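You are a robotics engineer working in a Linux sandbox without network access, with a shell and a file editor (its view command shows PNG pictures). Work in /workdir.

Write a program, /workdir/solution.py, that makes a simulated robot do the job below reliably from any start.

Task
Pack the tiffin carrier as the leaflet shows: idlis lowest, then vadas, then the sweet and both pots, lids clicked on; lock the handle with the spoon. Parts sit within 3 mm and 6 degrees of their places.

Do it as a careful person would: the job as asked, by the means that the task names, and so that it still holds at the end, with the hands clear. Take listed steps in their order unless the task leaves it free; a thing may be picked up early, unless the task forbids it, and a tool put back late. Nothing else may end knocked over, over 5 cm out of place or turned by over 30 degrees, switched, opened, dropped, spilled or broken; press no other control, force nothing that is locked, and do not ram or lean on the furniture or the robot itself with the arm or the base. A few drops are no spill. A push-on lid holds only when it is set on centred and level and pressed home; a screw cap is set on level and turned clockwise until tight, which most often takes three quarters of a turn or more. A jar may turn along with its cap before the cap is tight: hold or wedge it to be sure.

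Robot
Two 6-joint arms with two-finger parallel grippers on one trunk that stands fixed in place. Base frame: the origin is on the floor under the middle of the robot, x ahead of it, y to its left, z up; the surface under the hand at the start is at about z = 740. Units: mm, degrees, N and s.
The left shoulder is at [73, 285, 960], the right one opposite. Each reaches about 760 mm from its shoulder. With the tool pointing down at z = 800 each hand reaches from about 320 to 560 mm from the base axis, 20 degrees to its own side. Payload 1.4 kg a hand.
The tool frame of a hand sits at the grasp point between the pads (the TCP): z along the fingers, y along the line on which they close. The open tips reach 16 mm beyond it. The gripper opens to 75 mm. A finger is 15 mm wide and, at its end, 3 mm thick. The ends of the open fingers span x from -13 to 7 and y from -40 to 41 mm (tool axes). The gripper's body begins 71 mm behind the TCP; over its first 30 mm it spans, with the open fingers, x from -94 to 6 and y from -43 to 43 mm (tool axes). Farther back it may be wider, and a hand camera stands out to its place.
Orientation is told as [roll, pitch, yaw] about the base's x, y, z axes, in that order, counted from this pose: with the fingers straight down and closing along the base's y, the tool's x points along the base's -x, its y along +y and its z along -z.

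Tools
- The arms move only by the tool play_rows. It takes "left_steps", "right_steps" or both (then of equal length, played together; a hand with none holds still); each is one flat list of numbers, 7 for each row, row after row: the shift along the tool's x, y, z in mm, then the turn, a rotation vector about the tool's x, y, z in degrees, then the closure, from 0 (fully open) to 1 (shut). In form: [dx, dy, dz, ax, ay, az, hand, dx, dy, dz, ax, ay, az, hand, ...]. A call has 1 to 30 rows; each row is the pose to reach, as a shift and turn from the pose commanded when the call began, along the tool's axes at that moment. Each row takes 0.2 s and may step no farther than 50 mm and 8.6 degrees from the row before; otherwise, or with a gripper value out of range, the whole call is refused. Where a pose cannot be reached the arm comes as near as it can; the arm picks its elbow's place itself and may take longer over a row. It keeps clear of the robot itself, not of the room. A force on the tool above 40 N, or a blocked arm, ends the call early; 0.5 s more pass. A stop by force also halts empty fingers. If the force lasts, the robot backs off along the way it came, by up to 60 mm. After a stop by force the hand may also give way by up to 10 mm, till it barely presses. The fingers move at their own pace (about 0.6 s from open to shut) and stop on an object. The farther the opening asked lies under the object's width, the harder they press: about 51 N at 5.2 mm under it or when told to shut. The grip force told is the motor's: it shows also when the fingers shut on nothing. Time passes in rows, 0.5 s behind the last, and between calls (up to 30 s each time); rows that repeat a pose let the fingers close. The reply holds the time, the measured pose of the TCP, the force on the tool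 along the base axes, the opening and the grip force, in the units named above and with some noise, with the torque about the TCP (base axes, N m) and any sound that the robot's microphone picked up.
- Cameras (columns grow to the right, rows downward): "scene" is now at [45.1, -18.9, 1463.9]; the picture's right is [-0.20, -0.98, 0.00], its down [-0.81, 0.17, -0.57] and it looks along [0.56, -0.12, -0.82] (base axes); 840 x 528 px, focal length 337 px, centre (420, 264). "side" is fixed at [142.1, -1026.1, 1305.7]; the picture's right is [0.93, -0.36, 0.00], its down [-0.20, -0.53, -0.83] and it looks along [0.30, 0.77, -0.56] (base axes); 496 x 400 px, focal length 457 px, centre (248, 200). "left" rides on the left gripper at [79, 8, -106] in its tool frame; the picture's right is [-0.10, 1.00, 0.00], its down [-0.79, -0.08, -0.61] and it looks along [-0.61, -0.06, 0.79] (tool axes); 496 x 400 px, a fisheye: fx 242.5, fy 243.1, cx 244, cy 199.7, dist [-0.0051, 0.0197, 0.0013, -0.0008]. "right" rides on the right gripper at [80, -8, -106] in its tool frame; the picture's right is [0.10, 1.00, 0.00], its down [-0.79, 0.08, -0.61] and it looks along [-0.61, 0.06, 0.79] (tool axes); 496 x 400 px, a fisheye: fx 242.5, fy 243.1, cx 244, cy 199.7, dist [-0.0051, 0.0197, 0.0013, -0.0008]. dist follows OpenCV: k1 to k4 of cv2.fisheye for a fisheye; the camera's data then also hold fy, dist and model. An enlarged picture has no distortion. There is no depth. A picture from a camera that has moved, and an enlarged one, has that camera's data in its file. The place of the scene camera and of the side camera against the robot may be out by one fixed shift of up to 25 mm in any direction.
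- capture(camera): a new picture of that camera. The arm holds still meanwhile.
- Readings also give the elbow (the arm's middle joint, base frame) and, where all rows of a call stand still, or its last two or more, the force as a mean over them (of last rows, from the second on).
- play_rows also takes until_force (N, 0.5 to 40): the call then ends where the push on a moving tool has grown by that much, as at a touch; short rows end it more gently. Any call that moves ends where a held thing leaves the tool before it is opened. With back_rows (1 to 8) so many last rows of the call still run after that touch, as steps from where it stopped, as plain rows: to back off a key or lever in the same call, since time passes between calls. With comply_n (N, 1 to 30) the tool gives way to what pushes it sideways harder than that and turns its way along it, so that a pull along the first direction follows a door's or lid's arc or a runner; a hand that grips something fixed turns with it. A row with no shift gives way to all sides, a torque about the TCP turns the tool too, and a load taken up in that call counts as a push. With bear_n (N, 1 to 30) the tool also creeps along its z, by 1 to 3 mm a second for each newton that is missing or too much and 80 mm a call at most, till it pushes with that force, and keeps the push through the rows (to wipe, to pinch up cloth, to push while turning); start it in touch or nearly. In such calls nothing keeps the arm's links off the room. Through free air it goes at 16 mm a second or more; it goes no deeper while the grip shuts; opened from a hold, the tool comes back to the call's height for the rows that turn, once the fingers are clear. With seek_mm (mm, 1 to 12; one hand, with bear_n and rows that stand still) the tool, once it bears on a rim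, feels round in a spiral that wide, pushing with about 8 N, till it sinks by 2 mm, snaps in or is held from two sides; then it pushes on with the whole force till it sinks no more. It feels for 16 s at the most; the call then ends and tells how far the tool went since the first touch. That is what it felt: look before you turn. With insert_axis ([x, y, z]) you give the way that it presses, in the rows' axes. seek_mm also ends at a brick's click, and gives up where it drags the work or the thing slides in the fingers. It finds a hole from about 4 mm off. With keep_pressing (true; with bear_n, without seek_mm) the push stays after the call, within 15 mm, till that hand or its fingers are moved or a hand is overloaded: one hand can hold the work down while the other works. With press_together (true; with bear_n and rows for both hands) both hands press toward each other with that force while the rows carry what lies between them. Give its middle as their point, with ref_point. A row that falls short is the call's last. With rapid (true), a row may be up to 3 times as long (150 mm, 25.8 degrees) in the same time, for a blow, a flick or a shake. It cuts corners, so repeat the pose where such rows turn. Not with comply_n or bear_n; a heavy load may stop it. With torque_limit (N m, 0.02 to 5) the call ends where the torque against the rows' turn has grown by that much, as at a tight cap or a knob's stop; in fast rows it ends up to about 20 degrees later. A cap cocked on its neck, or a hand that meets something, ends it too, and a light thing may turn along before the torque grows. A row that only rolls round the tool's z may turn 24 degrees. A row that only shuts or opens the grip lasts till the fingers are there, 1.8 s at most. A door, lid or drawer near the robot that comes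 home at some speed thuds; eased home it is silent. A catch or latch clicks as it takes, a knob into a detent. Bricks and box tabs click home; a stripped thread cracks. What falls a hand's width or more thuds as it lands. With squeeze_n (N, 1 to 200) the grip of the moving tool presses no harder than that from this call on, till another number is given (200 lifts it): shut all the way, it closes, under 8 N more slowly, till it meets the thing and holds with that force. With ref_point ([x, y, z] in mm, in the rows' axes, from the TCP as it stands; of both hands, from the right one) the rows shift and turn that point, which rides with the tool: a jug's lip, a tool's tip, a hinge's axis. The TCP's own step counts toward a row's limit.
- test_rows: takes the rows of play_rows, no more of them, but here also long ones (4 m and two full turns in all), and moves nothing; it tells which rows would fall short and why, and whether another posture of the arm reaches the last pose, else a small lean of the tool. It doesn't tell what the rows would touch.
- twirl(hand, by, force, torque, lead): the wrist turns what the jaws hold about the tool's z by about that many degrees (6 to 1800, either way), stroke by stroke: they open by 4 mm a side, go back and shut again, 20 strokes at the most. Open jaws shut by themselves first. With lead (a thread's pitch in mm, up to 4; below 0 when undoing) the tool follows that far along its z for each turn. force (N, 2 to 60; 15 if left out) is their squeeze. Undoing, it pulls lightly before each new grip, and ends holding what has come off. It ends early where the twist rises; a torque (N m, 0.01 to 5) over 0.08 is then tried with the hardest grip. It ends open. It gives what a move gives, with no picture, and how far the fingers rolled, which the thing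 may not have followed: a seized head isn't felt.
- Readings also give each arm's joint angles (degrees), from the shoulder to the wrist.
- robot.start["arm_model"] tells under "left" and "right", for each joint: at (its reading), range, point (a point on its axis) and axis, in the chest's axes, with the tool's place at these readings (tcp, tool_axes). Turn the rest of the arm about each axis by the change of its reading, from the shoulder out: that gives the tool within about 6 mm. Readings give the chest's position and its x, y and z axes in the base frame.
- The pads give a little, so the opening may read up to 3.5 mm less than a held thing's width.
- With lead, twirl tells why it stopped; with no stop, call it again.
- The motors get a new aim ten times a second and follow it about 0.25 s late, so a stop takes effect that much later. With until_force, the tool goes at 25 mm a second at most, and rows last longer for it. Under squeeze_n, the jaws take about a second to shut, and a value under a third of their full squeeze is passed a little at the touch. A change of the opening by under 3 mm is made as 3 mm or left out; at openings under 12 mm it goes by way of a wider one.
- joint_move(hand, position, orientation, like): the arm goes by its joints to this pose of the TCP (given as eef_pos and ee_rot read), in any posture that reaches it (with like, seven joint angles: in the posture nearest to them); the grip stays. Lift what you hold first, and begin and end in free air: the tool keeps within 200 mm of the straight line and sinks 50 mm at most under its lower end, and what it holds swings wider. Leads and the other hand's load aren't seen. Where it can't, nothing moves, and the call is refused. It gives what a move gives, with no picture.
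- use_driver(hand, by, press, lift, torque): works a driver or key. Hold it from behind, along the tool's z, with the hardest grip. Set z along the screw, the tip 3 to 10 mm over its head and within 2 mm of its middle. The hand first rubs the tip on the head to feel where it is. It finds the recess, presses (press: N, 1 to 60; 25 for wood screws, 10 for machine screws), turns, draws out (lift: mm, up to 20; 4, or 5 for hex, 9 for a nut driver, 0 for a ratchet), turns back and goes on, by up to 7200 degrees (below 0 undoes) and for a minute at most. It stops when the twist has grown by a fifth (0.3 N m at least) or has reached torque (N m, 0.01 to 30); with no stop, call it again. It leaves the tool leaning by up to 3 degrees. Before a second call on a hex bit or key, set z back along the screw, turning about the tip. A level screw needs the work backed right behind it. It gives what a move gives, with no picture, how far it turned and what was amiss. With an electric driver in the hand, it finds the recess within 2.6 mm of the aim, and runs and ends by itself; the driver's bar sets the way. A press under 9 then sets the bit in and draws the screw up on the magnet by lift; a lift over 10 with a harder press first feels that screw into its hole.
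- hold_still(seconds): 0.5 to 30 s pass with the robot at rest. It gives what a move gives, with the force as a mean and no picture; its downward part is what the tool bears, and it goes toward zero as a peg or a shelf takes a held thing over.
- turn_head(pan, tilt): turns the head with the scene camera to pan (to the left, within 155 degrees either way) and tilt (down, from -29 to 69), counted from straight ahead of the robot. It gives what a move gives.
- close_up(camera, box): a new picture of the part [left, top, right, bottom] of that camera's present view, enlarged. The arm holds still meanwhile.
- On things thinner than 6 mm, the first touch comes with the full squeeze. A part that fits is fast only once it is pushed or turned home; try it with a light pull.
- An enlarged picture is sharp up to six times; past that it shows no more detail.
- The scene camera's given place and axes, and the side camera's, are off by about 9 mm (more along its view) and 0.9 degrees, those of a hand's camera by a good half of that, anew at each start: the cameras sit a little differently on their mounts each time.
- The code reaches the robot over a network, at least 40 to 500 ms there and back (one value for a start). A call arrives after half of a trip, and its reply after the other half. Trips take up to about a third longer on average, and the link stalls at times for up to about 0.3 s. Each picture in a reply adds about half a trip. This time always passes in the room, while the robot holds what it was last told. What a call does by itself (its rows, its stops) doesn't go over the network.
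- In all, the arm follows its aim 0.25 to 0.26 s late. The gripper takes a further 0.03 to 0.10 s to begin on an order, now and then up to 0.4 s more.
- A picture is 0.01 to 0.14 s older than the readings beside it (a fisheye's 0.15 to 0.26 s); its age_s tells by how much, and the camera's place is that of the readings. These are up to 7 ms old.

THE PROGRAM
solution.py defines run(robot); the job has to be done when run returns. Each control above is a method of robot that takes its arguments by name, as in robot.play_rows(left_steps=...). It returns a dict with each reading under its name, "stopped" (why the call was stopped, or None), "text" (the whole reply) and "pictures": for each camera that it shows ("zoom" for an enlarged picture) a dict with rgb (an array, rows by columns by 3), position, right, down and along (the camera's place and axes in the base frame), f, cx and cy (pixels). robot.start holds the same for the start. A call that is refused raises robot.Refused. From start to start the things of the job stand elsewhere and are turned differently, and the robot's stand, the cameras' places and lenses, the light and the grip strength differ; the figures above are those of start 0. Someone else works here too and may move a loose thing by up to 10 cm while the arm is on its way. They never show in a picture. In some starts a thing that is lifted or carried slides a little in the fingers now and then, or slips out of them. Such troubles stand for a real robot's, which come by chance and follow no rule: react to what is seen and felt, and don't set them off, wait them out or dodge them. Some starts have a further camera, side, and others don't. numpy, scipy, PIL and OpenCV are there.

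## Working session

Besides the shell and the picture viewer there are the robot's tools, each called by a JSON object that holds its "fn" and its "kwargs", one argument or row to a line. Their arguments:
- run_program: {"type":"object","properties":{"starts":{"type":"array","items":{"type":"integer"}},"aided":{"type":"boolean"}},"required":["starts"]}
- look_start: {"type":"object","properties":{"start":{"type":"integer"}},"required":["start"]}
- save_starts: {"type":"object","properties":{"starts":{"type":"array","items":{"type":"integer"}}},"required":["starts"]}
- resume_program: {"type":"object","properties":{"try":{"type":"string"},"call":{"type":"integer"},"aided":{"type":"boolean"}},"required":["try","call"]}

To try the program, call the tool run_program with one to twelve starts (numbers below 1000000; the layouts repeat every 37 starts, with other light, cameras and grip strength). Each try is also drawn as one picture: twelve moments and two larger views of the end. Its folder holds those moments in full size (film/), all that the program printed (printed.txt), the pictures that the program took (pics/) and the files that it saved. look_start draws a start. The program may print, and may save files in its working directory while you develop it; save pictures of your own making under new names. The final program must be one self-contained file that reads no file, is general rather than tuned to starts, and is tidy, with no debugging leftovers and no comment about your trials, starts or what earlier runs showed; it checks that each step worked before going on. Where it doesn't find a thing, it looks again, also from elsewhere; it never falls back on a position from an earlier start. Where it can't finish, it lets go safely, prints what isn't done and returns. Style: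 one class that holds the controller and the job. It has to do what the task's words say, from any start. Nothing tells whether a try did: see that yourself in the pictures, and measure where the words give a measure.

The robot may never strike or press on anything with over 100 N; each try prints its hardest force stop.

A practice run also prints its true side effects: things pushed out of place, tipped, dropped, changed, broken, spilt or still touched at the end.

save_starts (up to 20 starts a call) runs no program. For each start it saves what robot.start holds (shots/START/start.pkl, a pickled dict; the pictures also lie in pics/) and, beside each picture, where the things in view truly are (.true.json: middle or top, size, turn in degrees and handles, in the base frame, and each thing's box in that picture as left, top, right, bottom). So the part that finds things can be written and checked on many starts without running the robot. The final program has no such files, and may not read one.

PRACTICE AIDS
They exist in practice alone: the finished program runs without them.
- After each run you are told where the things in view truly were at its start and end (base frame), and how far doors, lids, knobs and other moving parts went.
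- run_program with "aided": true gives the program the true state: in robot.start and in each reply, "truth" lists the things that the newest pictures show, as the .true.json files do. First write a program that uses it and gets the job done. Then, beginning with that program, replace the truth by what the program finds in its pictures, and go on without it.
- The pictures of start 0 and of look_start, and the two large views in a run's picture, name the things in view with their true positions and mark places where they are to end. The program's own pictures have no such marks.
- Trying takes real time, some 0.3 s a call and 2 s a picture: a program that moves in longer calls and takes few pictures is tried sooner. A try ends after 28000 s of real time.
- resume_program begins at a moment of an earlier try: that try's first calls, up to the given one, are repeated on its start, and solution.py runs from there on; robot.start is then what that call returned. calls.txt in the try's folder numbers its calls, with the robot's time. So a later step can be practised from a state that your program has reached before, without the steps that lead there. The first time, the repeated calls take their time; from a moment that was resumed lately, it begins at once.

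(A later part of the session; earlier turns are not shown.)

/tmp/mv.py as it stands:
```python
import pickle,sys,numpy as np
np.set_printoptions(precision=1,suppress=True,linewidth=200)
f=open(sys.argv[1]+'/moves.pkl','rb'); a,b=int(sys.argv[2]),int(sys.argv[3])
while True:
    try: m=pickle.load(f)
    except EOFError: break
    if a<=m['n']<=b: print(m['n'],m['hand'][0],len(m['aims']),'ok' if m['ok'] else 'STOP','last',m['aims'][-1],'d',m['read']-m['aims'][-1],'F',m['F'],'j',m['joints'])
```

{"fn": "run_program", "kwargs": {
  "starts": [1,2,4,6],
  "aided": true
}}

```text
start 1: the program ran to its end; ended at 2641 s after 1142 calls; force stops 1, the hardest at 40 N; side effects: none; picture: runs/028_start1/film.png
truly, at the start (base frame, mm): tiffin frame middle [556.0, -135.0, 833.0], turned -173.0 degrees; tiffin tin middle [645.0, 53.0, 766.0], turned -177.0 degrees; tiffin tin middle [667.0, -326.0, 766.0], turned -141.0 degrees; tiffin tin middle [635.0, 285.0, 766.0], turned -23.0 degrees; idli middle [475.0, 275.0, 755.0], turned -91.0 degrees; vada middle [397.0, 276.0, 754.0], turned -91.0 degrees; idli middle [474.0, 197.0, 755.0], turned -91.0 degrees; vada middle [396.0, 198.0, 754.0], turned -91.0 degrees; idli middle [472.0, 119.0, 755.0], turned -91.0 degrees; vada middle [394.0, 120.0, 754.0], turned -91.0 degrees; chutney pot middle [354.0, -136.0, 755.0], turned 155.0 degrees; chutney pot middle [513.0, -445.0, 755.0], turned -68.0 degrees; laddoo sweet middle [432.0, -196.0, 758.0], turned 21.0 degrees; tiffin lid middle [751.0, -512.0, 752.0], turned -8.0 degrees; carrying handle middle [507.0, -587.0, 765.0], turned 36.0 degrees; tiffin spoon middle [403.0, -490.0, 754.0], turned -92.0 degrees
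truly, at the end (base frame, mm): tiffin frame middle [469.0, -52.0, 833.0], turned -133.0 degrees; tiffin tin middle [470.0, -51.0, 770.0], turned -133.0 degrees; tiffin tin middle [469.0, -52.0, 816.0], turned -133.0 degrees; tiffin tin middle [469.0, -52.0, 862.0], turned 47.0 degrees; idli middle [493.0, -72.0, 761.0], turned -135.0 degrees; vada middle [490.0, -71.0, 806.0], turned -134.0 degrees; idli middle [441.0, -59.0, 761.0], turned -150.0 degrees; vada middle [442.0, -61.0, 806.0], turned -142.0 degrees; idli middle [476.0, -21.0, 761.0], turned -38.0 degrees; vada middle [476.0, -23.0, 806.0], turned -167.0 degrees; chutney pot middle [478.0, -22.0, 857.0], turned -156.0 degrees; chutney pot middle [442.0, -59.0, 857.0], turned -27.0 degrees; laddoo sweet middle [492.0, -73.0, 860.0], turned 8.0 degrees; tiffin lid middle [470.0, -51.0, 894.0], turned 38.0 degrees; carrying handle middle [469.0, -52.0, 931.0], turned 47.0 degrees; tiffin spoon middle [454.0, -66.0, 912.0], turned -133.0 degrees

start 2: the program ran to its end; ended at 661 s after 323 calls; force stops 0; side effects: none; picture: runs/028_start2/film.png
truly, at the start (base frame, mm): tiffin frame middle [582.0, -251.0, 833.0], turned 13.0 degrees; tiffin tin middle [613.0, -67.0, 766.0], turned -1.0 degrees; tiffin tin middle [574.0, -451.0, 766.0], turned -10.0 degrees; tiffin tin middle [595.0, 78.0, 766.0], turned -176.0 degrees; idli middle [419.0, 144.0, 755.0], turned -91.0 degrees; vada middle [341.0, 146.0, 754.0], turned -91.0 degrees; idli middle [417.0, 66.0, 755.0], turned -91.0 degrees; vada middle [339.0, 68.0, 754.0], turned -91.0 degrees; idli middle [416.0, -12.0, 755.0], turned -91.0 degrees; vada middle [338.0, -10.0, 754.0], turned -91.0 degrees; chutney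 pot middle [341.0, -263.0, 755.0], turned 48.0 degrees; chutney pot middle [370.0, -373.0, 755.0], turned 91.0 degrees; laddoo sweet middle [345.0, -173.0, 758.0], turned 63.0 degrees; tiffin lid middle [664.0, -645.0, 752.0], turned 148.0 degrees; carrying handle middle [420.0, -491.0, 765.0], turned -74.0 degrees; tiffin spoon middle [321.0, -611.0, 754.0], turned -96.0 degrees
truly, at the end (base frame, mm): tiffin frame middle [347.0, -154.0, 833.0], turned 56.0 degrees; tiffin tin middle [603.0, -72.0, 766.0], turned 1.0 degrees; tiffin tin middle [574.0, -451.0, 766.0], turned -10.0 degrees; tiffin tin middle [595.0, 78.0, 766.0], turned -176.0 degrees; idli middle [419.0, 144.0, 755.0], turned -91.0 degrees; vada middle [341.0, 146.0, 754.0], turned -91.0 degrees; idli middle [417.0, 66.0, 755.0], turned -91.0 degrees; vada middle [339.0, 68.0, 754.0], turned -91.0 degrees; idli middle [416.0, -12.0, 755.0], turned -91.0 degrees; vada middle [338.0, -10.0, 754.0], turned -91.0 degrees; chutney pot middle [341.0, -263.0, 755.0], turned 48.0 degrees; chutney pot middle [370.0, -373.0, 755.0], turned 91.0 degrees; laddoo sweet middle [432.0, -257.0, 758.0], turned 54.0 degrees; tiffin lid middle [664.0, -645.0, 752.0], turned 148.0 degrees; carrying handle middle [420.0, -491.0, 765.0], turned -74.0 degrees; tiffin spoon middle [321.0, -611.0, 754.0], turned -96.0 degrees
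FAILED RuntimeError('gave up at the tin for the idlis')

start 4: the program ran to its end; ended at 206 s after 130 calls; force stops 0; side effects: none; picture: runs/028_start4/film.png
truly, at the start (base frame, mm): tiffin frame middle [532.0, -267.0, 833.0], turned 28.0 degrees; tiffin tin middle [558.0, -21.0, 766.0], turned -170.0 degrees; tiffin tin middle [467.0, -464.0, 766.0], turned -15.0 degrees; tiffin tin middle [540.0, 175.0, 766.0], turned -6.0 degrees; idli middle [378.0, 117.0, 755.0], turned -83.0 degrees; vada middle [300.0, 108.0, 754.0], turned -83.0 degrees; idli middle [387.0, 40.0, 755.0], turned -83.0 degrees; vada middle [310.0, 31.0, 754.0], turned -83.0 degrees; idli middle [396.0, -37.0, 755.0], turned -83.0 degrees; vada middle [319.0, -47.0, 754.0], turned -83.0 degrees; chutney pot middle [382.0, -308.0, 755.0], turned -113.0 degrees; chutney pot middle [298.0, -454.0, 755.0], turned 14.0 degrees; laddoo sweet middle [353.0, -223.0, 758.0], turned 18.0 degrees; tiffin lid middle [600.0, -678.0, 752.0], turned 78.0 degrees; carrying handle middle [368.0, -680.0, 765.0], turned -73.0 degrees; tiffin spoon middle [288.0, -599.0, 754.0], turned -101.0 degrees
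truly, at the end (base frame, mm): tiffin frame middle [532.0, -267.0, 833.0], turned 28.0 degrees; tiffin tin middle [558.0, -21.0, 766.0], turned -170.0 degrees; tiffin tin middle [467.0, -464.0, 766.0], turned -15.0 degrees; tiffin tin middle [540.0, 175.0, 766.0], turned -6.0 degrees; idli middle [378.0, 117.0, 755.0], turned -83.0 degrees; vada middle [300.0, 108.0, 754.0], turned -83.0 degrees; idli middle [387.0, 40.0, 755.0], turned -83.0 degrees; vada middle [310.0, 31.0, 754.0], turned -83.0 degrees; idli middle [396.0, -37.0, 755.0], turned -83.0 degrees; vada middle [319.0, -47.0, 754.0], turned -83.0 degrees; chutney pot middle [382.0, -308.0, 755.0], turned -113.0 degrees; chutney pot middle [298.0, -454.0, 755.0], turned 14.0 degrees; laddoo sweet middle [353.0, -223.0, 758.0], turned 18.0 degrees; tiffin lid middle [600.0, -678.0, 752.0], turned 78.0 degrees; carrying handle middle [368.0, -680.0, 765.0], turned -73.0 degrees; tiffin spoon middle [288.0, -599.0, 754.0], turned -101.0 degrees
FAILED RuntimeError('gave up at the frame')

start 6: the program ran to its end; ended at 1053 s after 481 calls; force stops 0; side effects: none; picture: runs/028_start6/film.png
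truly, at the start (base frame, mm): tiffin frame middle [455.0, -168.0, 833.0], turned 90.0 degrees; tiffin tin middle [570.0, -3.0, 766.0], turned -169.0 degrees; tiffin tin middle [483.0, -364.0, 766.0], turned 23.0 degrees; tiffin tin middle [545.0, 275.0, 766.0], turned -27.0 degrees; idli middle [382.0, 266.0, 755.0], turned -90.0 degrees; vada middle [304.0, 266.0, 754.0], turned -90.0 degrees; idli middle [383.0, 188.0, 755.0], turned -90.0 degrees; vada middle [305.0, 188.0, 754.0], turned -90.0 degrees; idli middle [383.0, 110.0, 755.0], turned -90.0 degrees; vada middle [305.0, 110.0, 754.0], turned -90.0 degrees; chutney pot middle [319.0, -88.0, 755.0], turned -7.0 degrees; chutney pot middle [391.0, -54.0, 755.0], turned -65.0 degrees; laddoo sweet middle [643.0, -260.0, 758.0], turned 144.0 degrees; tiffin lid middle [612.0, -556.0, 752.0], turned -57.0 degrees; carrying handle middle [430.0, -595.0, 765.0], turned -98.0 degrees; tiffin spoon middle [316.0, -541.0, 754.0], turned -104.0 degrees
truly, at the end (base frame, mm): tiffin frame middle [407.0, -144.0, 833.0], turned 38.0 degrees; tiffin tin middle [424.0, -195.0, 775.0], turned 174.0 degrees; tiffin tin middle [483.0, -364.0, 766.0], turned 23.0 degrees; tiffin tin middle [545.0, 275.0, 766.0], turned -27.0 degrees; idli middle [424.0, -226.0, 766.0], turned 171.0 degrees; vada middle [304.0, 266.0, 754.0], turned -90.0 degrees; idli middle [402.0, -177.0, 766.0], turned -165.0 degrees; vada middle [305.0, 188.0, 754.0], turned -90.0 degrees; idli middle [450.0, -177.0, 766.0], turned -138.0 degrees; vada middle [305.0, 110.0, 754.0], turned -90.0 degrees; chutney pot middle [319.0, -88.0, 755.0], turned -7.0 degrees; chutney pot middle [509.0, 98.0, 755.0], turned -35.0 degrees; laddoo sweet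 middle [643.0, -260.0, 758.0], turned 144.0 degrees; tiffin lid middle [612.0, -556.0, 752.0], turned -57.0 degrees; carrying handle middle [430.0, -595.0, 765.0], turned -98.0 degrees; tiffin spoon middle [316.0, -541.0, 754.0], turned -104.0 degrees
FAILED RuntimeError('gave up at the third idli')
```

```bash
cd /workdir; cat dev/lg; echo ---4; grep -v "^      ~" runs/028_start4/log.txt | grep -v "^      [a-z]" | cut -c1-200 | head -40; echo ---2; W=170 dev/lg 028_start2 2 4 | head -90
```

```text
#!/bin/sh
# compact log: dev/lg RUNDIRPREFIX [from-step] [to-step]
for d in /workdir/runs/$1*; do echo "== $(basename $d)"; awk -v s="${2:-0}" -v e="${3:-99}" '/^STEP/{on=($2>=s && $2<=e)} on' $d/log.txt | grep -v -E '^      (~|#)|^      [a-z]+[0-9]? |^  File|^    [a-z ~^]|^Traceback|^$|TEXT stopped in|^the [a-z ]*.*: |^RuntimeError' | sed -E 's/ @ .*attempt\// @/; s/STOPPED play_rows: stopped in row ([0-9]+) \([a-z ]*\): (.{18}).*/STOP r\1 \2/; s/ frame\[-?0.0 -?0.0 93.0\]y-?0t0//; s/^ +//; s/NOTE //; s/in hand off //' | cut -c1-${W:-200}; done
---4
STEP 0 finding the parts call 0 t 0 real 0 cpu 3
      #2 travel left to [70 255 50 0 16 0] miss 1.0
      #4 travel right to [-85 255 50 0 16 0] miss 1.9
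STEP 1 checking the hands call 23 t 16 real 105 cpu 22
      #25 travel left to [-20 364 35 0 12 0] miss 3.3
      #26 gap left 18 {} -> 18.3 F 0.1
      #29 travel left to [-20 388 35 55 24 0] miss 0.7
      #30 gap left 45 {} -> 45.3 F 0.0
      #34 travel left to [-20 388 35 -55 24 0] miss 1.0
      #35 gap left 72 {} -> 72.5 F 0.1
      #38 travel left to [-10 400 35 0 30 20] miss 1.3
      #41 travel left to [70 255 50 0 16 0] miss 1.1
      #43 travel right to [10 364 35 0 12 0] miss 2.6
      #44 gap right 18 {} -> 17.7 F 0.0
      #47 travel right to [10 388 35 55 24 0] miss 0.4
      #48 gap right 45 {} -> 44.6 F 0.0
      #52 travel right to [10 388 35 -55 24 0] miss 1.0
      #53 gap right 72 {} -> 71.6 F 0.1
      #56 travel right to [20 400 35 0 30 20] miss 0.9
STEP 2 the frame call 57 t 103 real 239 cpu 29
   TROUBLE no place for the frame within reach of both arms @ <module>/run/debug_run/attempt/set_up_frame/choose_frame_place
the frame: no place for the frame within reach of both arms
  #57 RECOVER 1
   TRUE in frame: frame[0.0 0.0 93.0]y0t0
      #59 travel right to [-85 255 50 0 16 0] miss 2.2
   TROUBLE no place for the frame within reach of both arms @ <module>/run/debug_run/attempt/set_up_frame/choose_frame_place
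the frame: no place for the frame within reach of both arms
  #77 RECOVER 2
   TRUE in frame: frame[0.0 0.0 93.0]y0t0
   TROUBLE no place for the frame within reach of both arms @ <module>/run/debug_run/attempt/set_up_frame/choose_frame_place
the frame: no place for the frame within reach of both arms
  #94 RECOVER 3
   TRUE in frame: frame[0.0 0.0 93.0]y0t0
   TROUBLE no place for the frame within reach of both arms @ <module>/run/debug_run/attempt/set_up_frame/choose_frame_place
the frame: no place for the frame within reach of both arms
  #112 RECOVER 4
   TRUE in frame: frame[0.0 0.0 93.0]y0t0
   TROUBLE no place for the frame within reach of both arms @ <module>/run/debug_run/attempt/set_up_frame/choose_frame_place
the frame: no place for the frame within reach of both arms
Traceback (most recent call last):
---2
== 028_start2
STEP 2 the frame call 58 t 109 real 239 cpu 29
#58 TAKE laddoo0 right tilt 38 side 0 room 20/28 at [354 -175 740]
#66 STOP r2 the held thing lef
#69 taken True [-0.2 0.0 -1.1 0.2 0.3 0.2]
#71 anchor [-1.38 0.21 0.12 -0.18 -0.05 0.01] [0.16 -0.07 0.01 -0.00 0.10 0.00]
#78 TAKE frame0 right tilt 30 side 0 room 39/39 at [591 -254 740]
#87 taken True [1.7 -0.2 -0.2 -0.0 -0.4 0.1]
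TRUE in frame:
STEP 3 the tin for the idlis call 96 t 188 real 404 cpu 39
#96 TAKE tin1 right tilt 32 side 0 room 39/13 at [623 -70 740]
#106 taken True [-0.7 1.2 -19.5 0.1 0.5 1.1]
#107 STOP r5 the held thing lef
#120 seat [2.19 0.51 -1.38]
#124 anchor [-0.44 -0.09 0.35 0.13 -0.04 -0.09] [0.00 -0.00 0.00 -0.05 0.00 -0.09]
#126 tin off [-1.79 2.18 -1.90 0.54 0.31 0.13]
TROUBLE the tin is not seated @stack_tin/confirm_seat
#126 RECOVER 1
TRUE in frame:
#147 TAKE tin1 right tilt 22 side 0 room 14/14 at [371 -152 742]
#158 taken True [0.8 -0.3 0.8 -0.6 -0.1 0.0]
#171 seat [0.79 1.33 -3.35]
#175 tin off [-1.69 -0.06 -3.33 -0.01 0.17 0.00]
TROUBLE the tin is not seated @stack_tin/confirm_seat
#175 RECOVER 2
TRUE in frame:
#196 TAKE tin1 right tilt 22 side 0 room 15/14 at [369 -150 741]
#207 taken True [-1.3 0.0 -0.6 0.3 0.3 -0.1]
#220 seat [1.01 0.53 -2.81]
#224 tin off [-1.30 0.64 -2.64 0.08 0.39 0.00]
TROUBLE the tin is not seated @stack_tin/confirm_seat
#224 RECOVER 3
TRUE in frame:
#245 TAKE tin1 right tilt 22 side 0 room 14/14 at [369 -151 741]
#256 taken True [2.0 0.6 0.3 0.3 -0.2 0.3]
#268 seat [1.85 1.47 -2.37]
#272 tin off [9.10 -6.67 -27.08 -0.95 -1.22 -6.22]
TROUBLE the tin is not seated @stack_tin/confirm_seat
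#272 RECOVER 4
TRUE in frame:
#293 TAKE tin1 right tilt 22 side 0 room 8/14 at [357 -156 717]
#302 STOP r13 the held thing lef
#304 taken True [-1.7 0.7 -1.5 1.1 0.5 -0.1]
#306 anchor [0.07 -0.06 -0.48 0.01 -0.06 0.15] [-0.00 0.00 0.00 0.00 0.00 0.00]
#319 seat [1.90 1.02 -3.57]
#323 tin off [-2.20 1.02 -3.48 0.12 0.10 0.13]
TROUBLE the tin is not seated @stack_tin/confirm_seat
```

```bash
cd /workdir; grep -h "^STEP\|^END" runs/028_start1/log.txt; uptime; nproc; ls runs/028_start1/pics | wc -l; grep -c close_up runs/028_start1/calls.txt;  grep -c play_rows runs/028_start1/calls.txt; grep -h "^STEP" runs/028_start6/log.txt runs/028_start2/log.txt
```

```text
STEP 0 finding the parts call 0 t 0 real 0 cpu 2
STEP 1 checking the hands call 25 t 16 real 113 cpu 23
STEP 2 the frame call 59 t 111 real 250 cpu 31
STEP 3 the tin for the idlis call 95 t 194 real 439 cpu 43
STEP 4 the first idli call 187 t 410 real 895 cpu 75
STEP 5 the second idli call 258 t 608 real 1290 cpu 110
STEP 6 the third idli call 354 t 857 real 1745 cpu 154
STEP 7 the tin for the vadas call 380 t 928 real 1918 cpu 167
STEP 8 the first vada call 415 t 1013 real 2133 cpu 174
STEP 9 the second vada call 499 t 1221 real 2641 cpu 209
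STEP 10 the third vada call 577 t 1412 real 3144 cpu 242
STEP 11 the top tin call 605 t 1476 real 3296 cpu 250
STEP 12 the sweet call 655 t 1606 real 3600 cpu 270
STEP 13 the first pot call 685 t 1688 real 3804 cpu 281
STEP 14 the second pot call 744 t 1824 real 4198 cpu 295
STEP 15 the first pot's lid call 800 t 1947 real 4556 cpu 307
STEP 16 the second pot's lid call 853 t 2052 real 4825 cpu 317
STEP 17 the carrier's lid call 952 t 2242 real 5333 cpu 341
STEP 18 the handle call 1005 t 2358 real 5579 cpu 355
STEP 19 threading the spoon call 1046 t 2439 real 5835 cpu 361
STEP 20 pushing the spoon home call 1122 t 2594 real 6153 cpu 370
STEP 21 clearing the hands call 1138 t 2623 real 6243 cpu 372
END call 1142 t 2641 real 6276
 06:01:06 up 10:31,  0 users,  load average: 0.93, 0.64, 0.32
2
598
283
841
STEP 0 finding the parts call 0 t 0 real 0 cpu 3
STEP 1 checking the hands call 24 t 15 real 103 cpu 22
STEP 2 the frame call 58 t 99 real 239 cpu 31
STEP 3 the tin for the idlis call 99 t 198 real 473 cpu 46
STEP 4 the first idli call 191 t 376 real 938 cpu 86
STEP 5 the second idli call 291 t 616 real 1413 cpu 125
STEP 6 the third idli call 383 t 845 real 1894 cpu 176
STEP 0 finding the parts call 0 t 0 real 0 cpu 2
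STEP 1 checking the hands call 24 t 16 real 102 cpu 21
STEP 2 the frame call 58 t 109 real 239 cpu 29
STEP 3 the tin for the idlis call 96 t 188 real 404 cpu 39
```

```bash
cd /workdir; sed -n '/^STEP 3/,/RECOVER 1/p' runs/028_start2/log.txt | cut -c1-190; W=170 dev/lg 028_start6 2 7 | head -80
```

```text
STEP 3 the tin for the idlis call 96 t 188 real 404 cpu 39
  #96 TAKE tin1 right tilt 32 side 0 room 39/13 at [623 -70 740]
      #97 gap right 26 {} -> 25.8 F 0.1
      #98 travel right to [17 594 -133 -9 32 0] miss 2.3
      ~99 r tin1 ok1 sc 0.76 sh 0.96 su 3 ch [-0.1 -2.3 2.8 -0.3 0.2 0.0] pr [1.9 2.3 2.3]
      #101 reach right 15.6>1.8 in 2 off [-1.4 -0.4 -1.9] lead [0.3 -0.4 1.0 -0.0 -0.1 -0.0] F [-0.3 0.4 -0.3]
      ~102 r tin1 ok1 sc 0.78 sh 0.84 su 1 ch [-0.5 0.5 0.1 0.0 0.0 -0.0] pr [0.9 0.8 1.0]
      #103 reach right 13.1>0.9 in 1 off [0.4 0.2 -1.4] lead [0.5 -0.3 0.2 -0.1 -0.0 -0.0] F [1.7 0.5 0.5]
      #104 gap right 0 {'squeeze_n': 40.0} -> 3.5 F 34.0
      ~106 r tin1 ok2 sc 0.74 sh 0.79 su 20 ch [-0.2 1.5 -18.4 0.3 0.5 1.1] pr [1.5 1.1 1.1]
  #106 taken True in hand off [-0.7 1.2 -19.5 0.1 0.5 1.1]
   #107 STOPPED play_rows: stopped in row 5 (right hand): the held thing left the tool; the commanded pose is now the measured one
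   #107 TEXT stopped in row 5 (right hand): the held thing left the tool; the commanded pose is now the measured one
      #108 travel right to [15 401 45 52 31 0] miss 2.0
      ~109 r tin1 REJ2 sc 0.20 sh 0.81 su 6 ch [2.6 4.1 -6.0 2.1 -6.0 3.2] pr [0.7 0.8 0.5]
      ~109 r frame0 ok1 sc 0.83 sh 0.62 su 1 ch [-0.1 -2.1 0.1 -0.1 -0.1 0.1] pr [2.2 2.6 1.1]
      #110 reach right 3.4>0.7 in 1 off [-0.5 0.5 0.2] lead [0.2 0.1 0.3 -0.1 -0.1 0.0] F [0.4 1.0 0.3]
      ~112 r tin1 REJ2 sc 0.19 sh 0.87 su 2 ch [4.8 0.9 -1.5 1.2 -1.0 1.2] pr [0.8 0.8 0.6]
      ~112 r frame0 ok1 sc 0.83 sh 0.58 su 0 ch [0.4 -0.0 -0.1 0.0 -0.0 0.0] pr [1.1 1.3 0.8]
      ~114 r tin1 REJ2 sc 0.19 sh 0.84 su 3 ch [1.9 4.7 -4.2 2.9 0.9 2.8] pr [0.8 0.9 0.7]
      ~114 r frame0 ok1 sc 0.85 sh 0.68 su 1 ch [-0.1 -0.5 -0.1 0.0 -0.0 0.1] pr [1.1 1.3 0.8]
      #115 reach right 1.5>0.9 in 1 off [0.8 -0.1 0.3] lead [0.7 0.0 0.5 -0.1 -0.2 0.0] F [0.5 -0.3 -0.3]
      #118 reach right 2.5>0.7 in 1 off [-0.4 0.4 0.3] lead [0.4 0.2 0.7 -0.0 -0.1 0.1] F [0.4 0.6 -0.5]
      ~119 r tin1 REJ2 sc 0.22 sh 0.54 su 5 ch [-3.7 2.5 5.7 6.4 -0.1 1.6] pr [0.9 0.9 0.7]
      ~119 r frame0 ok1 sc 0.84 sh 0.35 su 1 ch [0.7 0.0 -0.0 -0.0 -0.0 -0.1] pr [1.5 1.6 1.0]
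   #120 NOTE seat [2.19 0.51 -1.38]
      #121 gap right 17 {} -> 17.0 F 0.1
   #124 NOTE anchor [-0.44 -0.09 0.35 0.13 -0.04 -0.09] [0.00 -0.00 0.00 -0.05 0.00 -0.09]
      #125 travel right to [22 375 -82 -25 8 8] miss 1.0
      ~126 r tin1 REJ2 sc 0.14 sh 0.82 su 12 ch [19.9 -2.7 -3.9 -0.8 -0.2 0.8] pr [2.5 2.6 2.4]
      ~126 r frame0 ok2 sc 0.82 sh 0.25 su 0 ch [0.2 0.9 -0.0 -0.1 0.0 -0.5] pr [2.1 2.1 1.0]
   #126 NOTE tin off [-1.79 2.18 -1.90 0.54 0.31 0.13]
   TROUBLE the tin is not seated @ <module>/run/debug_run/attempt/stack_tin/confirm_seat
the tin for the idlis: the tin is not seated
  #126 RECOVER 1
== 028_start6
STEP 2 the frame call 58 t 99 real 239 cpu 31
#58 TAKE pot0 left tilt 26 side 0 room 17/34 at [405 -60 740]
#70 taken True [0.8 0.1 0.3 0.1 0.1 -0.2]
#78 TAKE frame0 right tilt 15 side 0 room 36/36 at [468 -171 740]
#90 taken True [0.6 1.0 2.1 0.5 -0.2 -0.4]
TRUE in frame:
STEP 3 the tin for the idlis call 99 t 198 real 473 cpu 46
#99 TAKE tin1 right tilt 32 side 0 room 26/13 at [583 -7 740]
#108 taken True [-1.6 -1.1 1.7 -1.6 0.4 -0.0]
TROUBLE the frame is not where it was @stack_tin/insert/lower/watch
#111 RECOVER 1
TRUE in frame:
#142 TAKE frame0 right tilt 15 side 0 room 38/39 at [419 -26 740]
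#152 taken True [-0.2 0.1 -0.5 -0.1 0.0 -0.3]
#161 TAKE tin1 right tilt 32 side 0 room 39/13 at [619 -101 740]
#170 taken True [-0.8 -0.5 2.5 -1.2 0.2 0.8]
#187 seat [0.09 -0.39 -0.90]
#191 tin off [0.50 0.16 -0.74 -0.39 -0.81 0.19]
TRUE in frame: tin[0.7 0.7 30.0]y1t0
STEP 4 the first idli call 191 t 376 real 938 cpu 86
#191 TAKE idli0 left tilt 24 side 8 room 17/6 at [396 108 744]
#201 STOP r2 the held thing lef
#204 taken True [-0.5 0.1 -0.6 -1.0 2.0 -0.1]
#206 anchor [-0.84 0.41 -0.52 0.02 -0.13 0.24] [0.16 -0.15 0.02 0.00 0.00 0.00]
#212 STOP r3 the held thing lef
#214 STOP r1 the held thing lef
#222 seat [1.90 -1.60 2.30]
#226 anchor [-0.34 0.42 -1.08 -0.14 -0.08 -0.07] [0.31 -0.02 0.29 0.00 0.10 0.01]
#229 idli off [10.31 31.97 0.00] [0.00 0.00 0.00]
#229 push [-12.41 23.35 -0.00] 3.53 0.00 [42.00 17.00] 0.00
#247 pushed [-0.37 -0.34 -0.00] [0.8, -0.7, -0.2]
#251 slide error [0.33 2.02 -0.00]
#251 idli off [2.43 8.97 -0.00] [0.10 0.60 0.00]
#251 push [-4.96 7.86 0.00] 8.00 0.00 [47.00 17.00] 8.00
#268 pushed [-0.26 -0.15 0.00] [0.2, -0.9, 0.6]
#272 slide error [0.68 1.89 -0.00]
#272 idli off [0.97 1.80 -0.00] [0.54 1.83 0.00]
#272 push [-0.66 1.93 0.00] 7.53 0.00 [47.00 17.00] 8.00
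#287 pushed [0.35 -0.41 -0.00] [1.1, -1.3, -0.4]
#291 slide error [-0.07 -0.39 0.00]
#291 idli off [-0.01 0.14 -0.00] [0.49 1.58 0.00]
TRUE in frame: tin[0.7 0.7 30.0]y0t0 idli[-25.3 -15.4 21.0]y61t0
STEP 5 the second idli call 291 t 616 real 1413 cpu 125
#291 TAKE idli1 left tilt 32 side -8 room 15/5 at [395 185 744]
#303 taken True [-0.4 -0.0 -0.8 -0.1 -0.1 -0.3]
#319 seat [-0.17 -0.67 -1.44]
#324 idli off [-13.70 26.07 -0.00] [0.00 0.00 0.00]
#324 push [-22.19 4.19 0.00] 4.15 -12.00 [47.00 -12.00] -8.00
#341 pushed [2.09 -1.27 0.00] [1.2, -0.2, 0.4]
#345 slide error [1.02 5.59 -0.00]
#345 idli off [-5.44 13.36 -0.00] [0.31 1.68 0.00]
#345 push [-7.28 1.52 0.00] 5.42 0.00 [30.00 -12.00] -8.00
#359 pushed [0.43 -0.02 -0.00] [0.4, -0.7, -0.3]
#363 slide error [-0.81 -1.66 -0.00]
#363 idli off [-2.69 5.67 -0.00] [0.06 1.18 0.00]
#363 push [-5.98 1.90 0.00] 7.17 0.00 [30.00 -12.00] -8.00
#379 pushed [0.33 -0.21 0.00] [0.6, -0.3, -0.4]
#383 slide error [-1.85 -1.92 0.00]
#383 idli off [-1.92 -1.54 0.00] [-1.14 -0.07 0.00]
#383 push [-0.19 -2.45 -0.00] -20.00
TRUE in frame: tin[0.0 0.0 30.0]y0t0 idli[24.2 -15.7 21.0]y21t0 idli[-24.0 -19.7 21.0]y48t0
STEP 6 the third idli call 383 t 845 real 1894 cpu 176
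#383 TAKE idli2 left tilt 42 side 0 room 14/7 at [396 262 744]
#400 taken True [-1.0 -0.1 -0.9 -0.2 0.2 -0.1]
#412 seat [-0.10 -0.21 0.34]
TROUBLE the idli does not lie in the tin as it should @put_in/check_tin
#417 RECOVER 2
TRUE in frame: tin[0.7 0.7 30.0]y0t0 idli[1.1 31.1 21.0]y9t0 idli[24.2 -15.7 21.0]y21t0 idli[-24.0 -19.7 21.0]y48t0
#449 idli off [1.78 10.45 -0.00]
#449 TAKE idli2 right tilt 38 side 4 room 4/30 at [487 -112 737]
#465 taken True [-1.1 -0.8 -1.8 -1.7 0.5 -0.3]
TROUBLE the idli slipped out of the fingers @ reach/glide/play/send/send/check_hold
#469 RECOVER 3
TRUE in frame: tin[10.1 45.9 35.0]y-36t0 idli[20.1 18.5 26.0]y-16t0 idli[-21.0 44.0 26.0]y12t0
TROUBLE lost the carrier @recover/recover/find_stack
#474 RECOVER 4
TRUE in frame: tin[18.0 50.7 35.0]y-44t0 idli[24.3 22.9 26.0]y-23t0 idli[-13.6 52.5 26.0]y4t0
TROUBLE lost the carrier @recover/recover/find_stack
#477 RECOVER 5
```

```bash
cd /workdir; W=150 dev/lg 028_start1 3 22 | grep -v "anchor\|^#[0-9]* press \|pushed\|^#[0-9]* push " | sed -E 's/y-?[0-9]+t0//g; s/-0\.00/0/g; s/ 0\.00//g' | awk '/^TRUE/{print substr($0,1,40) " ..."; next} {print}' | head -150
```

```text
== 028_start1
STEP 3 the tin for the idlis call 95 t 194 real 439 cpu 43
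#95 TAKE tin0 left tilt 42 side 0 room 30/23 at [644 52 740]
#107 taken True [0.9 -0.4 0.7 -0.1 -0.2 0.0]
#115 TAKE tin0 right tilt 32 side 0 room 16/13 at [621 -0 740]
#122 STOP r10 the force on the t
TROUBLE something is in the way of the fingers at the tin @stack_tin/fetch/take/take/grasp
#128 RECOVER 1
TRUE in frame: ...
#153 TAKE tin0 right tilt 32 side 0 room 20/13 at [603 -24 740]
#164 taken True [-0.1 0.4 -2.0 -0.1 -0.3 -0.4]
#183 seat [0.38 -0.53 0.77]
#187 tin off [-0.66 0.30 -0.20 -0.06 -1.04 -0.13]
TRUE in frame: tin[-1.4 0.1 30.0] ...
STEP 4 the first idli call 187 t 410 real 895 cpu 75
#187 TAKE idli1 left tilt 24 side 8 room 16/5 at [472 117 744]
#197 STOP r2 the held thing lef
#200 taken True [1.2 -0.1 0.7 -0.7 0.4 -0.1]
#215 seat [1.47 -1.52 1.54]
#220 idli off [12.44 31.34] [0.00]
#240 slide error [2.47 -4.51]
#240 idli off [4.46 3.16 0] [0.74 -1.35]
#258 slide error [1.24 0.28]
#258 idli off [0.79 0.08 0] [1.55 -1.17]
TRUE in frame: tin[-1.4 0.1 30.0] idli[- ...
STEP 5 the second idli call 258 t 608 real 1290 cpu 110
#258 TAKE idli0 left tilt 32 side -8 room 17/6 at [469 193 744]
#267 STOP r1 the held thing lef
#270 taken True [1.5 0.3 -0.5 1.5 -1.0 -0.0]
#284 seat [2.00 -1.29 1.64]
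#289 idli off [-13.87 27.51] [0.00]
#313 slide error [-1.83 4.30 0]
#313 idli off [-4.01 12.66] [-0.55 1.29]
#334 slide error [-0.04 0.37 0]
#334 idli off [-3.44 7.18] [-0.56 1.40]
#354 slide error [-0.38 -0.96 0]
#354 idli off [-0.15 -0.63 0] [-0.81 0.77]
TRUE in frame: tin[-0.7 0.7 30.0] idli[2 ...
STEP 6 the third idli call 354 t 857 real 1745 cpu 154
#354 TAKE idli2 left tilt 42 side 0 room 22/7 at [470 271 744]
#364 taken True [0.5 -0.1 -0.6 -0.7 0.0 0.2]
#375 seat [0.93 -0.38 0.66]
#380 idli off [-0.85 0.63]
TRUE in frame: tin[-0.7 0.7 30.0] idli[- ...
STEP 7 the tin for the vadas call 380 t 928 real 1918 cpu 167
#380 TAKE tin2 right tilt 22 side 0 room 14/14 at [660 -331 740]
#395 taken True [-0.5 -0.3 -0.9 -1.5 0.3 1.1]
#411 seat [0.78 -0.10 0.44]
#415 tin off [0.12 0.05 -0.94 -0.24 -0.12 -0.34]
TRUE in frame: tin[-0.7 0.7 30.0] tin[0. ...
STEP 8 the first vada call 415 t 1013 real 2133 cpu 174
#415 TAKE vada0 left tilt 30 side 8 room 8/6 at [389 116 744]
#425 STOP r2 the held thing lef
#428 taken True [0.6 0.1 -1.2 -0.2 -2.5 -0.2]
#443 seat [0.67 -1.46 1.32]
#448 vada off [15.40 26.72] [0.00]
#467 slide error [3.08 3.23 0]
#467 vada off [5.23 11.59] [0.92 0.97]
#484 slide error [-0.97 -0.42]
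#484 vada off [2.12 5.41] [0.63 0.84]
#499 slide error [0.50 0.72]
#499 vada off [0.64 1.12] [0.96 1.31]
TRUE in frame: tin[-0.7 0.7 30.0] tin[0. ...
STEP 9 the second vada call 499 t 1221 real 2641 cpu 209
#499 TAKE vada1 left tilt 34 side -8 room 17/5 at [390 194 744]
#509 taken True [0.9 -0.2 -0.7 -0.3 -2.4 -0.2]
#520 seat [1.19 -1.36 2.68]
#524 vada off [-12.14 31.36] [0.00]
#543 slide error [-1.27 4.13 0]
#543 vada off [-3.75 12.82 0] [-0.38 1.24]
#558 slide error [-0.89 0.41]
#558 vada off [-2.50 7.53] [-0.65 1.36]
#577 slide error [-0.49 0.74]
#577 vada off [-0.89 1.53] [-0.96 1.85]
TRUE in frame: tin[-0.7 0.7 30.0] tin[0. ...
STEP 10 the third vada call 577 t 1412 real 3144 cpu 242
#577 TAKE vada2 left tilt 44 side 0 room 20/7 at [392 272 744]
#585 STOP r2 the held thing lef
#588 taken True [0.4 -0.1 -0.3 -0.1 -1.6 -0.0]
#601 seat [0.77 -1.00 2.55]
#605 vada off [-0.38 -1.22]
TRUE in frame: tin[-0.7 0.7 30.0] tin[0. ...
STEP 11 the top tin call 605 t 1476 real 3296 cpu 250
#605 TAKE tin1 left tilt 52 side 0 room 16/11 at [631 281 740]
#614 taken True [-0.7 -0.1 -1.4 -0.2 0.0 -0.0]
#622 TAKE tin1 right tilt 22 side 0 room 13/19 at [603 -100 740]
#635 taken True [-0.6 -0.4 0.2 -1.6 0.0 -0.4]
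#651 seat [-0.04 0.15 -0.65]
#655 tin off [-0.04 -0.08 -0.77 -0.10 0.27 -0.22]
TRUE in frame: tin[-0.7 0.7 30.0] tin[0. ...
STEP 12 the sweet call 655 t 1606 real 3600 cpu 270
#655 TAKE laddoo0 left tilt 44 side 0 room 15/8 at [426 -201 740]
#669 taken True [-0.5 -0.2 -1.3 -0.8 0.2 -0.2]
#680 seat [0.90 -1.36 3.11]
#685 laddoo off [-0.01 0.12]
TRUE in frame: tin[-0.7 0.7 30.0] tin[0. ...
STEP 13 the first pot call 685 t 1688 real 3804 cpu 281
#685 TAKE pot0 right tilt 42 side 0 room 30/9 at [348 -140 740]
#699 taken True [0.1 -0.4 -1.5 -0.3 0.7 -0.2]
#714 seat [1.43 0.79 1.56]
#718 pot off [-1.49 2.14]
#718 TAKE pot0 right tilt 40 side 0 room 7/9 at [472 -28 842]
#727 taken True [-0.3 0.2 -0.9 0.1 0.4 0.4]
#740 seat [-0.18 0.05 -0.16]
#744 pot off [1.06 -0.61 0]
TRUE in frame: tin[-0.7 0.7 30.0] tin[0. ...
STEP 14 the second pot call 744 t 1824 real 4198 cpu 295
#744 TAKE pot1 right tilt 10 side 0 room 39/6 at [506 -451 740]
#754 taken True [-0.5 -0.3 -0.2 -0.5 -0.4 0.4]
#770 seat [0.82 -0.07 -0.18]
#774 pot off [-1.28 1.23 0]
#774 TAKE pot1 right tilt 8 side 0 room 5/6 at [434 -65 842]
#784 taken True [1.5 -0.1 -0.7 -0.1 -0.3 0.1]
#796 seat [0.10 0.29 -0.32]
#800 pot off [-0.70 -0.92 0]
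TRUE in frame: tin[-0.7 0.7 30.0] tin[0. ...
STEP 15 the first pot's lid call 800 t 1947 real 4556 cpu 307
#800 TAKE cap0 right tilt 38 side 0 room 17/5 at [497 -260 740]
#811 taken True [-1.9 -0.2 -0.5 -0.2 -0.3 -0.1]
#824 seat [0.48 0.42 0.89]
#828 cap on pot [-0.13 -0.31 24.85 -0.77 -0.40 -10.10]
#828 touch right 10 [90.00 16.00]
#850 TEXT heard: snap
#853 cap off [-1.21 0.70]
TRUE in frame: tin[-0.7 0.7 30.0] tin[-0 ...
STEP 16 the second pot's lid call 853 t 2052 real 4825 cpu 317
#853 TAKE cap1 right tilt 10 side 0 room 39/5 at [382 -308 740]
#862 taken True [-0.5 -0.2 -0.1 -0.1 -0.7 0.2]
#872 seat [0.68 -0.60 -0.51]
#876 cap on pot [0.57 -0.59 24.95 0.64 -0.95 -0.22]
#876 touch right 9.99 [78.00 6.00 -1.50]
#893 TEXT heard: snap
#896 cap off [-2.69 0.90]
#896 touch right 10 [39.00 14.00]
#902 touched [0.53 0.35 -0.25] [-0.2, -0.6, 5.3]
#903 dragged [-2.51 -1.38 0] [-2.56 -0.90 0] -0.02 [0.8, 1.0, 4.0]
#904 dragged [-2.51 -1.38 0] [-1.54 -1.29 0] 0.33 [0.4, 0.2, 3.4]
#905 dragged [-2.51 -1.38 0] [-1.56 -1.11 0] 0.44 [0.6, 1.8, 2.4]
#906 dragged [-2.51 -1.38 0] [-1.41 -0.82 0] 0.49 [1.8, -0.4, 3.6]
#907 dragged [-2.51 -1.38 0] [-0.63 -0.52 0] 0.40 [2.2, 0.5, 4.2]
#910 slide error [-1.18 0.60]
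#910 cap off [-1.98 0.71]
#910 touch right 10 [39.00 14.00]
#916 touched [0.30 -0.13 0.05] [0.2, 0.2, 4.6]
#917 dragged [-1.86 -1.01 0] [-1.32 -2.00 0] 0.15 [0.4, 0.2, 3.2]
#918 dragged [-1.86 -1.01 0] [-2.01 -0.65] -0.06 [1.1, 0.5, 3.8]
#919 dragged [-1.86 -1.01 0] [-1.84 -0.65] -0.01 [1.5, -0.1, 3.3]
#920 dragged [-1.86 -1.01 0] [-1.67 -0.76 0] 0.07 [0.4, -0.4, 3.9]
#921 dragged [-1.86 -1.01 0] [-1.11 -0.86 0] 0.18 [1.1, 0.2, 4.7]
#924 slide error [-0.78 0.52]
```

```bash
cd /workdir; W=150 dev/lg 028_start1 16 22 | grep -v "anchor\|^#[0-9]* press \|pushed\|^#[0-9]* push \|dragged\|touch" | sed -E 's/y-?[0-9]+t0//g; s/-0\.00/0/g; s/ 0\.00//g' | awk '/^TRUE/{next} {print}' | tail -n +9 | head -50; grep "TRUE" runs/028_start1/log.txt | tail -1;  grep "NOTE press" runs/028_start1/log.txt | head -20 | cut -c1-130; sed -n '/#115 TAKE/,/RECOVER 1/p' runs/028_start1/log.txt | cut -c1-170; python /tmp/mv.py runs/028_start1 116 128 | cut -c1-150
```

```text
#910 slide error [-1.18 0.60]
#910 cap off [-1.98 0.71]
#924 slide error [-0.78 0.52]
#924 cap off [-2.16 0.75]
#937 slide error [-0.82 0.28]
#937 cap off [-2.20 0.78]
#952 slide error [-0.73 0.15]
#952 cap off [-1.85 0.65]
STEP 17 the carrier's lid call 952 t 2242 real 5333 cpu 341
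#952 pull lid right 80 140.00 -0.64
#961 pulled [-66.45 18.91 -2.55] [1.4, 0.1, 0.9]
#963 TAKE lid0 right tilt 44 side 0 room 20/14 at [684 -504 740]
#975 taken True [2.1 -0.0 1.0 -0.2 -0.2 0.1]
#1001 seat [0.55 1.04 0.06]
#1005 lid off [-1.82 -0.33 -0.89 0.13 -0.35 159.93]
STEP 18 the handle call 1005 t 2358 real 5579 cpu 355
#1005 TAKE handle0 right tilt 20 side 0 room 38/29 at [499 -593 740]
#1016 taken True [-0.2 0.2 -3.9 0.3 -0.2 -0.3]
#1038 wiggle [-0.27 0.06 -8.84] [3.7, 3.1, 0.2]
#1042 seat [0.32 0.21 -1.48]
#1046 handle off [-0.53 0.02 -0.17 0.45 -0.10 0.23]
STEP 19 threading the spoon call 1046 t 2439 real 5835 cpu 361
#1046 TAKE spoon0 right tilt 0 side 0 room 8/37 at [395 -495 751]
#1058 taken True [0.6 -0.1 -0.2 -0.2 1.0 0.0]
#1067 TAKE spoon0 right tilt 34 side 0 room 19/22 at [501 -500 740]
#1078 taken True [0.3 -0.5 -0.5 0.3 0.9 -0.2]
#1088 spoon [0.07 -0.23 2.95 -0.01 -0.05 -0.13] [0.30 -0.29 0.04]
#1095 spoon [2.48 -0.25 3.64 -0.07 -0.75] [0.05 0.04 -0.01]
#1100 spoon [-0.48 0.21 0.75 0.15 0.08 -0.06] [-0.07 0.08 0.01]
#1106 spoon [-0.04 -0.07 1.11 -0.06 -0.03 -0.01] [-0.05 0.05]
#1110 spoon [0.18 -0.36 1.04 -0.11 -0.10 -0.08] [-0.02 0.06 0]
#1116 spoon [-0.13 0.24 0.98 0.06 0 -0.02] [-0.04 0.02 0.01]
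#1120 spoon [-0.31 -0.23 1.20 0.10 -0.11] [-0.03 0.02]
STEP 20 pushing the spoon home call 1122 t 2594 real 6153 cpu 370
#1124 spoon [-10.39 0.84 -0.30 -0.19 -0.11 -0.23]
#1138 spoon [-1.29 0.94 -0.14 0.20 -0.40]
STEP 21 clearing the hands call 1138 t 2623 real 6243 cpu 372
END call 1142 t 2641 real 6276
   TRUE in frame: frame[0.0 0.0 93.0]y0t0 tin[-1.4 0.0 30.0]y0t0 tin[0.0 0.0 76.0]y0t0 tin[0.0 0.0 122.0]y0t0 idli[-1.7 31.2 21.0]y-2t0 vada[-0.4 28.3 66.0]y-1t0 idli[24.2 -15.7 21.0]y-17t0 vada[25.0 -13.6 66.0]y-9t0 idli[-27.4 -16.0 21.0]y-85t0 vada[-26.0 -14.7 66.0]y-34t0 pot[-28.1 -13.9 117.0]y-23t0 pot[23.5 -15.0 117.0]y-74t0 laddoo[-0.3 31.1 120.0]y-39t0 lid[-1.4 0.0 154.0]y-9t0 handle[0.0 0.0 191.0]y0t0 spoon[20.5 -1.4 172.0]y0t0
   #835 NOTE press [-0.40 0.90 0.35] [0.00 0.00 -3.00] [0.85 -0.20 3.40]
   #836 NOTE press [0.69 0.25 -0.33] [0.51 -0.12 -7.50] [-1.45 0.50 5.20]
   #837 NOTE press [-0.39 1.11 -0.31] [-1.01 0.57 -12.00] [-0.65 0.60 3.90]
   #838 NOTE press [-0.26 1.54 -0.79] [-1.41 0.80 -16.50] [0.25 0.10 5.60]
   #839 NOTE press [-0.01 1.95 -1.46] [-1.34 0.47 -21.00] [0.05 1.00 8.70]
   #840 NOTE press [0.40 1.99 -1.74] [-1.54 0.44 -25.50] [0.15 -0.30 10.50]
   #841 NOTE press [0.56 1.66 -2.18] [-1.93 -0.40 -30.00] [-1.05 -0.80 8.90]
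   #842 NOTE press [0.70 1.71 -2.50] [-3.14 -1.34 -34.50] [-1.65 -1.00 9.90]
   #843 NOTE press [0.21 2.27 -2.39] [-4.79 -2.42 -39.00] [-1.55 -0.40 12.60]
   #844 NOTE press [0.55 1.84 -3.33] [-6.08 -3.49 -43.50] [-2.15 -0.90 11.70]
   #845 NOTE press [0.61 1.70 -3.67] [-7.94 -4.60 -48.00] [-2.95 -1.30 13.80]
   #846 NOTE press [0.31 2.06 -4.06] [-10.32 -5.86 -52.50] [-1.45 -0.50 14.60]
   #847 NOTE press [0.46 1.92 -4.41] [-11.61 -6.86 -57.00] [-2.55 -1.50 16.20]
   #848 NOTE press [0.44 1.98 -4.86] [-13.66 -8.38 -61.50] [-3.15 -1.70 17.60]
   #849 NOTE press [0.33 1.77 -5.29] [-16.05 -10.05 -66.00] [-2.65 -2.30 17.60]
   #850 NOTE press [0.28 1.34 -6.72] [-18.08 -11.96 -70.50] [-3.45 -2.10 18.70]
   #882 NOTE press [0.01 0.02 0.48] [0.00 0.00 -3.00] [0.25 0.10 3.10]
   #883 NOTE press [0.59 -0.27 -0.22] [0.15 0.06 -7.50] [-0.25 1.20 5.90]
   #884 NOTE press [0.15 0.72 -0.44] [-0.35 0.95 -12.00] [0.45 -0.30 6.50]
   #885 NOTE press [0.64 0.42 -0.75] [-0.16 0.36 -16.50] [0.15 0.40 6.90]
  #115 TAKE tin0 right tilt 32 side 0 room 16/13 at [621 -0 740]
      #117 travel left to [70 255 50 0 16 0] miss 0.4
      #118 gap right 26 {} -> 25.7 F 0.1
      #120 travel right to [23 619 -133 -12 32 -0] miss 7.0
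      ~121 r tin0 ok2 sc 0.71 sh 0.88 su 8 ch [-9.1 -2.2 5.9 -0.3 0.5 -0.3] pr [2.2 2.7 2.2]
   #122 STOPPED play_rows: stopped in row 10 (right hand): the force on the tool passed its limit at 40 N (the readings are from after the stop); the commanded pose is no
      #122 reach right 15.2>37.2 in 1 off [22.7 10.9 44.2] lead [0.3 0.2 0.0 0.1 -0.1 -0.1] F [1.7 0.6 -0.4]
      #125 reach right 28.6>16.2 in 3 off [-9.6 -4.0 -19.7] lead [0.3 0.2 0.0 0.1 -0.1 -0.1] F [2.4 1.3 0.3]
      #128 reach right 16.2>11.0 in 3 off [-5.8 -3.1 -14.3] lead [0.3 0.2 0.0 0.1 -0.1 -0.1] F [0.5 -0.7 -0.5]
   TROUBLE something is in the way of the fingers at the tin @ attempt/stack_tin/fetch/take/take/grasp
the tin for the idlis: something is in the way of the fingers at the tin
  #128 RECOVER 1
117 l 40 ok last [ 68.3  -7.6 104.   69.6  -0.2  -3.5] d [-0.1  0.3  0.2 -0.2  0.2 -0.3] F [-1.3, -0.9, -1.6] j [-68.2, -7.3, 0.0, 104.1, 69.5, 90.0, 
118 r 2 ok last [-87.5  -8.5 104.2  64.1   2.   -0.1] d [ 0.2  0.  -0.  -0.1  0.   0. ] F [0.8, -0.4, 0.4] j [-87.3, -8.4, 0.0, 104.1, 64.1, 88.0, 0.0
120 r 42 ok last [24.5 68.4 34.7 41.3 -5.1 13.7] d [-0.2  0.6  0.3  0.4  0.1 -0.1] F [3.2, 1.8, -0.7] j [24.3, 69.1, 0.0, 34.7, 41.9, 95.0, 13.6]
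122 r 10 STOP last [24.3 74.  22.4 47.4 -5.1 13.8] d [-0.1  0.9  6.3 -0.1  0.2  0.1] F [1.7, 0.6, -0.4] j [24.2, 74.9, 0.0, 28.7, 47.3, 94.9, 13.9]
123 r 11 ok last [24.3 72.4 31.3 40.1 -5.2 13.9] d [-0.1 -2.1  0.7 -1.2 -0.2 -0.1] F [1.3, -0.3, 0.7] j [24.3, 70.5, 0.0, 31.8, 39.1, 95.4, 13.8]
124 r 10 ok last [24.3 77.  22.3 46.5 -4.9 13.7] d [ 0.1 -2.2  7.9 -1.2 -0.3 -0.1] F [-20.6, -10.3, -2.1] j [24.4, 74.8, 0.0, 30.2, 45.2, 95.2, 13.7]
125 r 12 ok last [24.1 70.8 34.9 37.6 -4.3 14. ] d [-0.1 -1.  -1.2 -0.6 -0.1 -0.2] F [2.4, 1.3, 0.3] j [24.1, 69.7, 0.0, 33.9, 36.9, 94.5, 13.8]
126 r 10 ok last [24.3 72.6 31.3 40.2 -5.2 13.9] d [ 0.  -1.8  0.7 -1.2 -0.1 -0. ] F [-3.6, -2.2, -1.0] j [24.4, 70.8, 0.0, 31.9, 39.0, 95.4, 13.9]
127 r 10 ok last [24.2 76.2 24.  45.4 -5.  13.7] d [-0.  -1.8  4.2 -1.6  0.   0.1] F [0.7, 0.0, -1.0] j [24.2, 74.4, 0.0, 28.0, 43.8, 95.0, 13.7]
128 r 9 ok last [24.3 73.4 29.6 41.3 -5.1 13.7] d [ 0.1 -1.3  0.1 -0.8 -0.2 -0. ] F [0.5, -0.7, -0.5] j [24.4, 72.3, 0.0, 29.2, 40.8, 95.3, 13.7]
```

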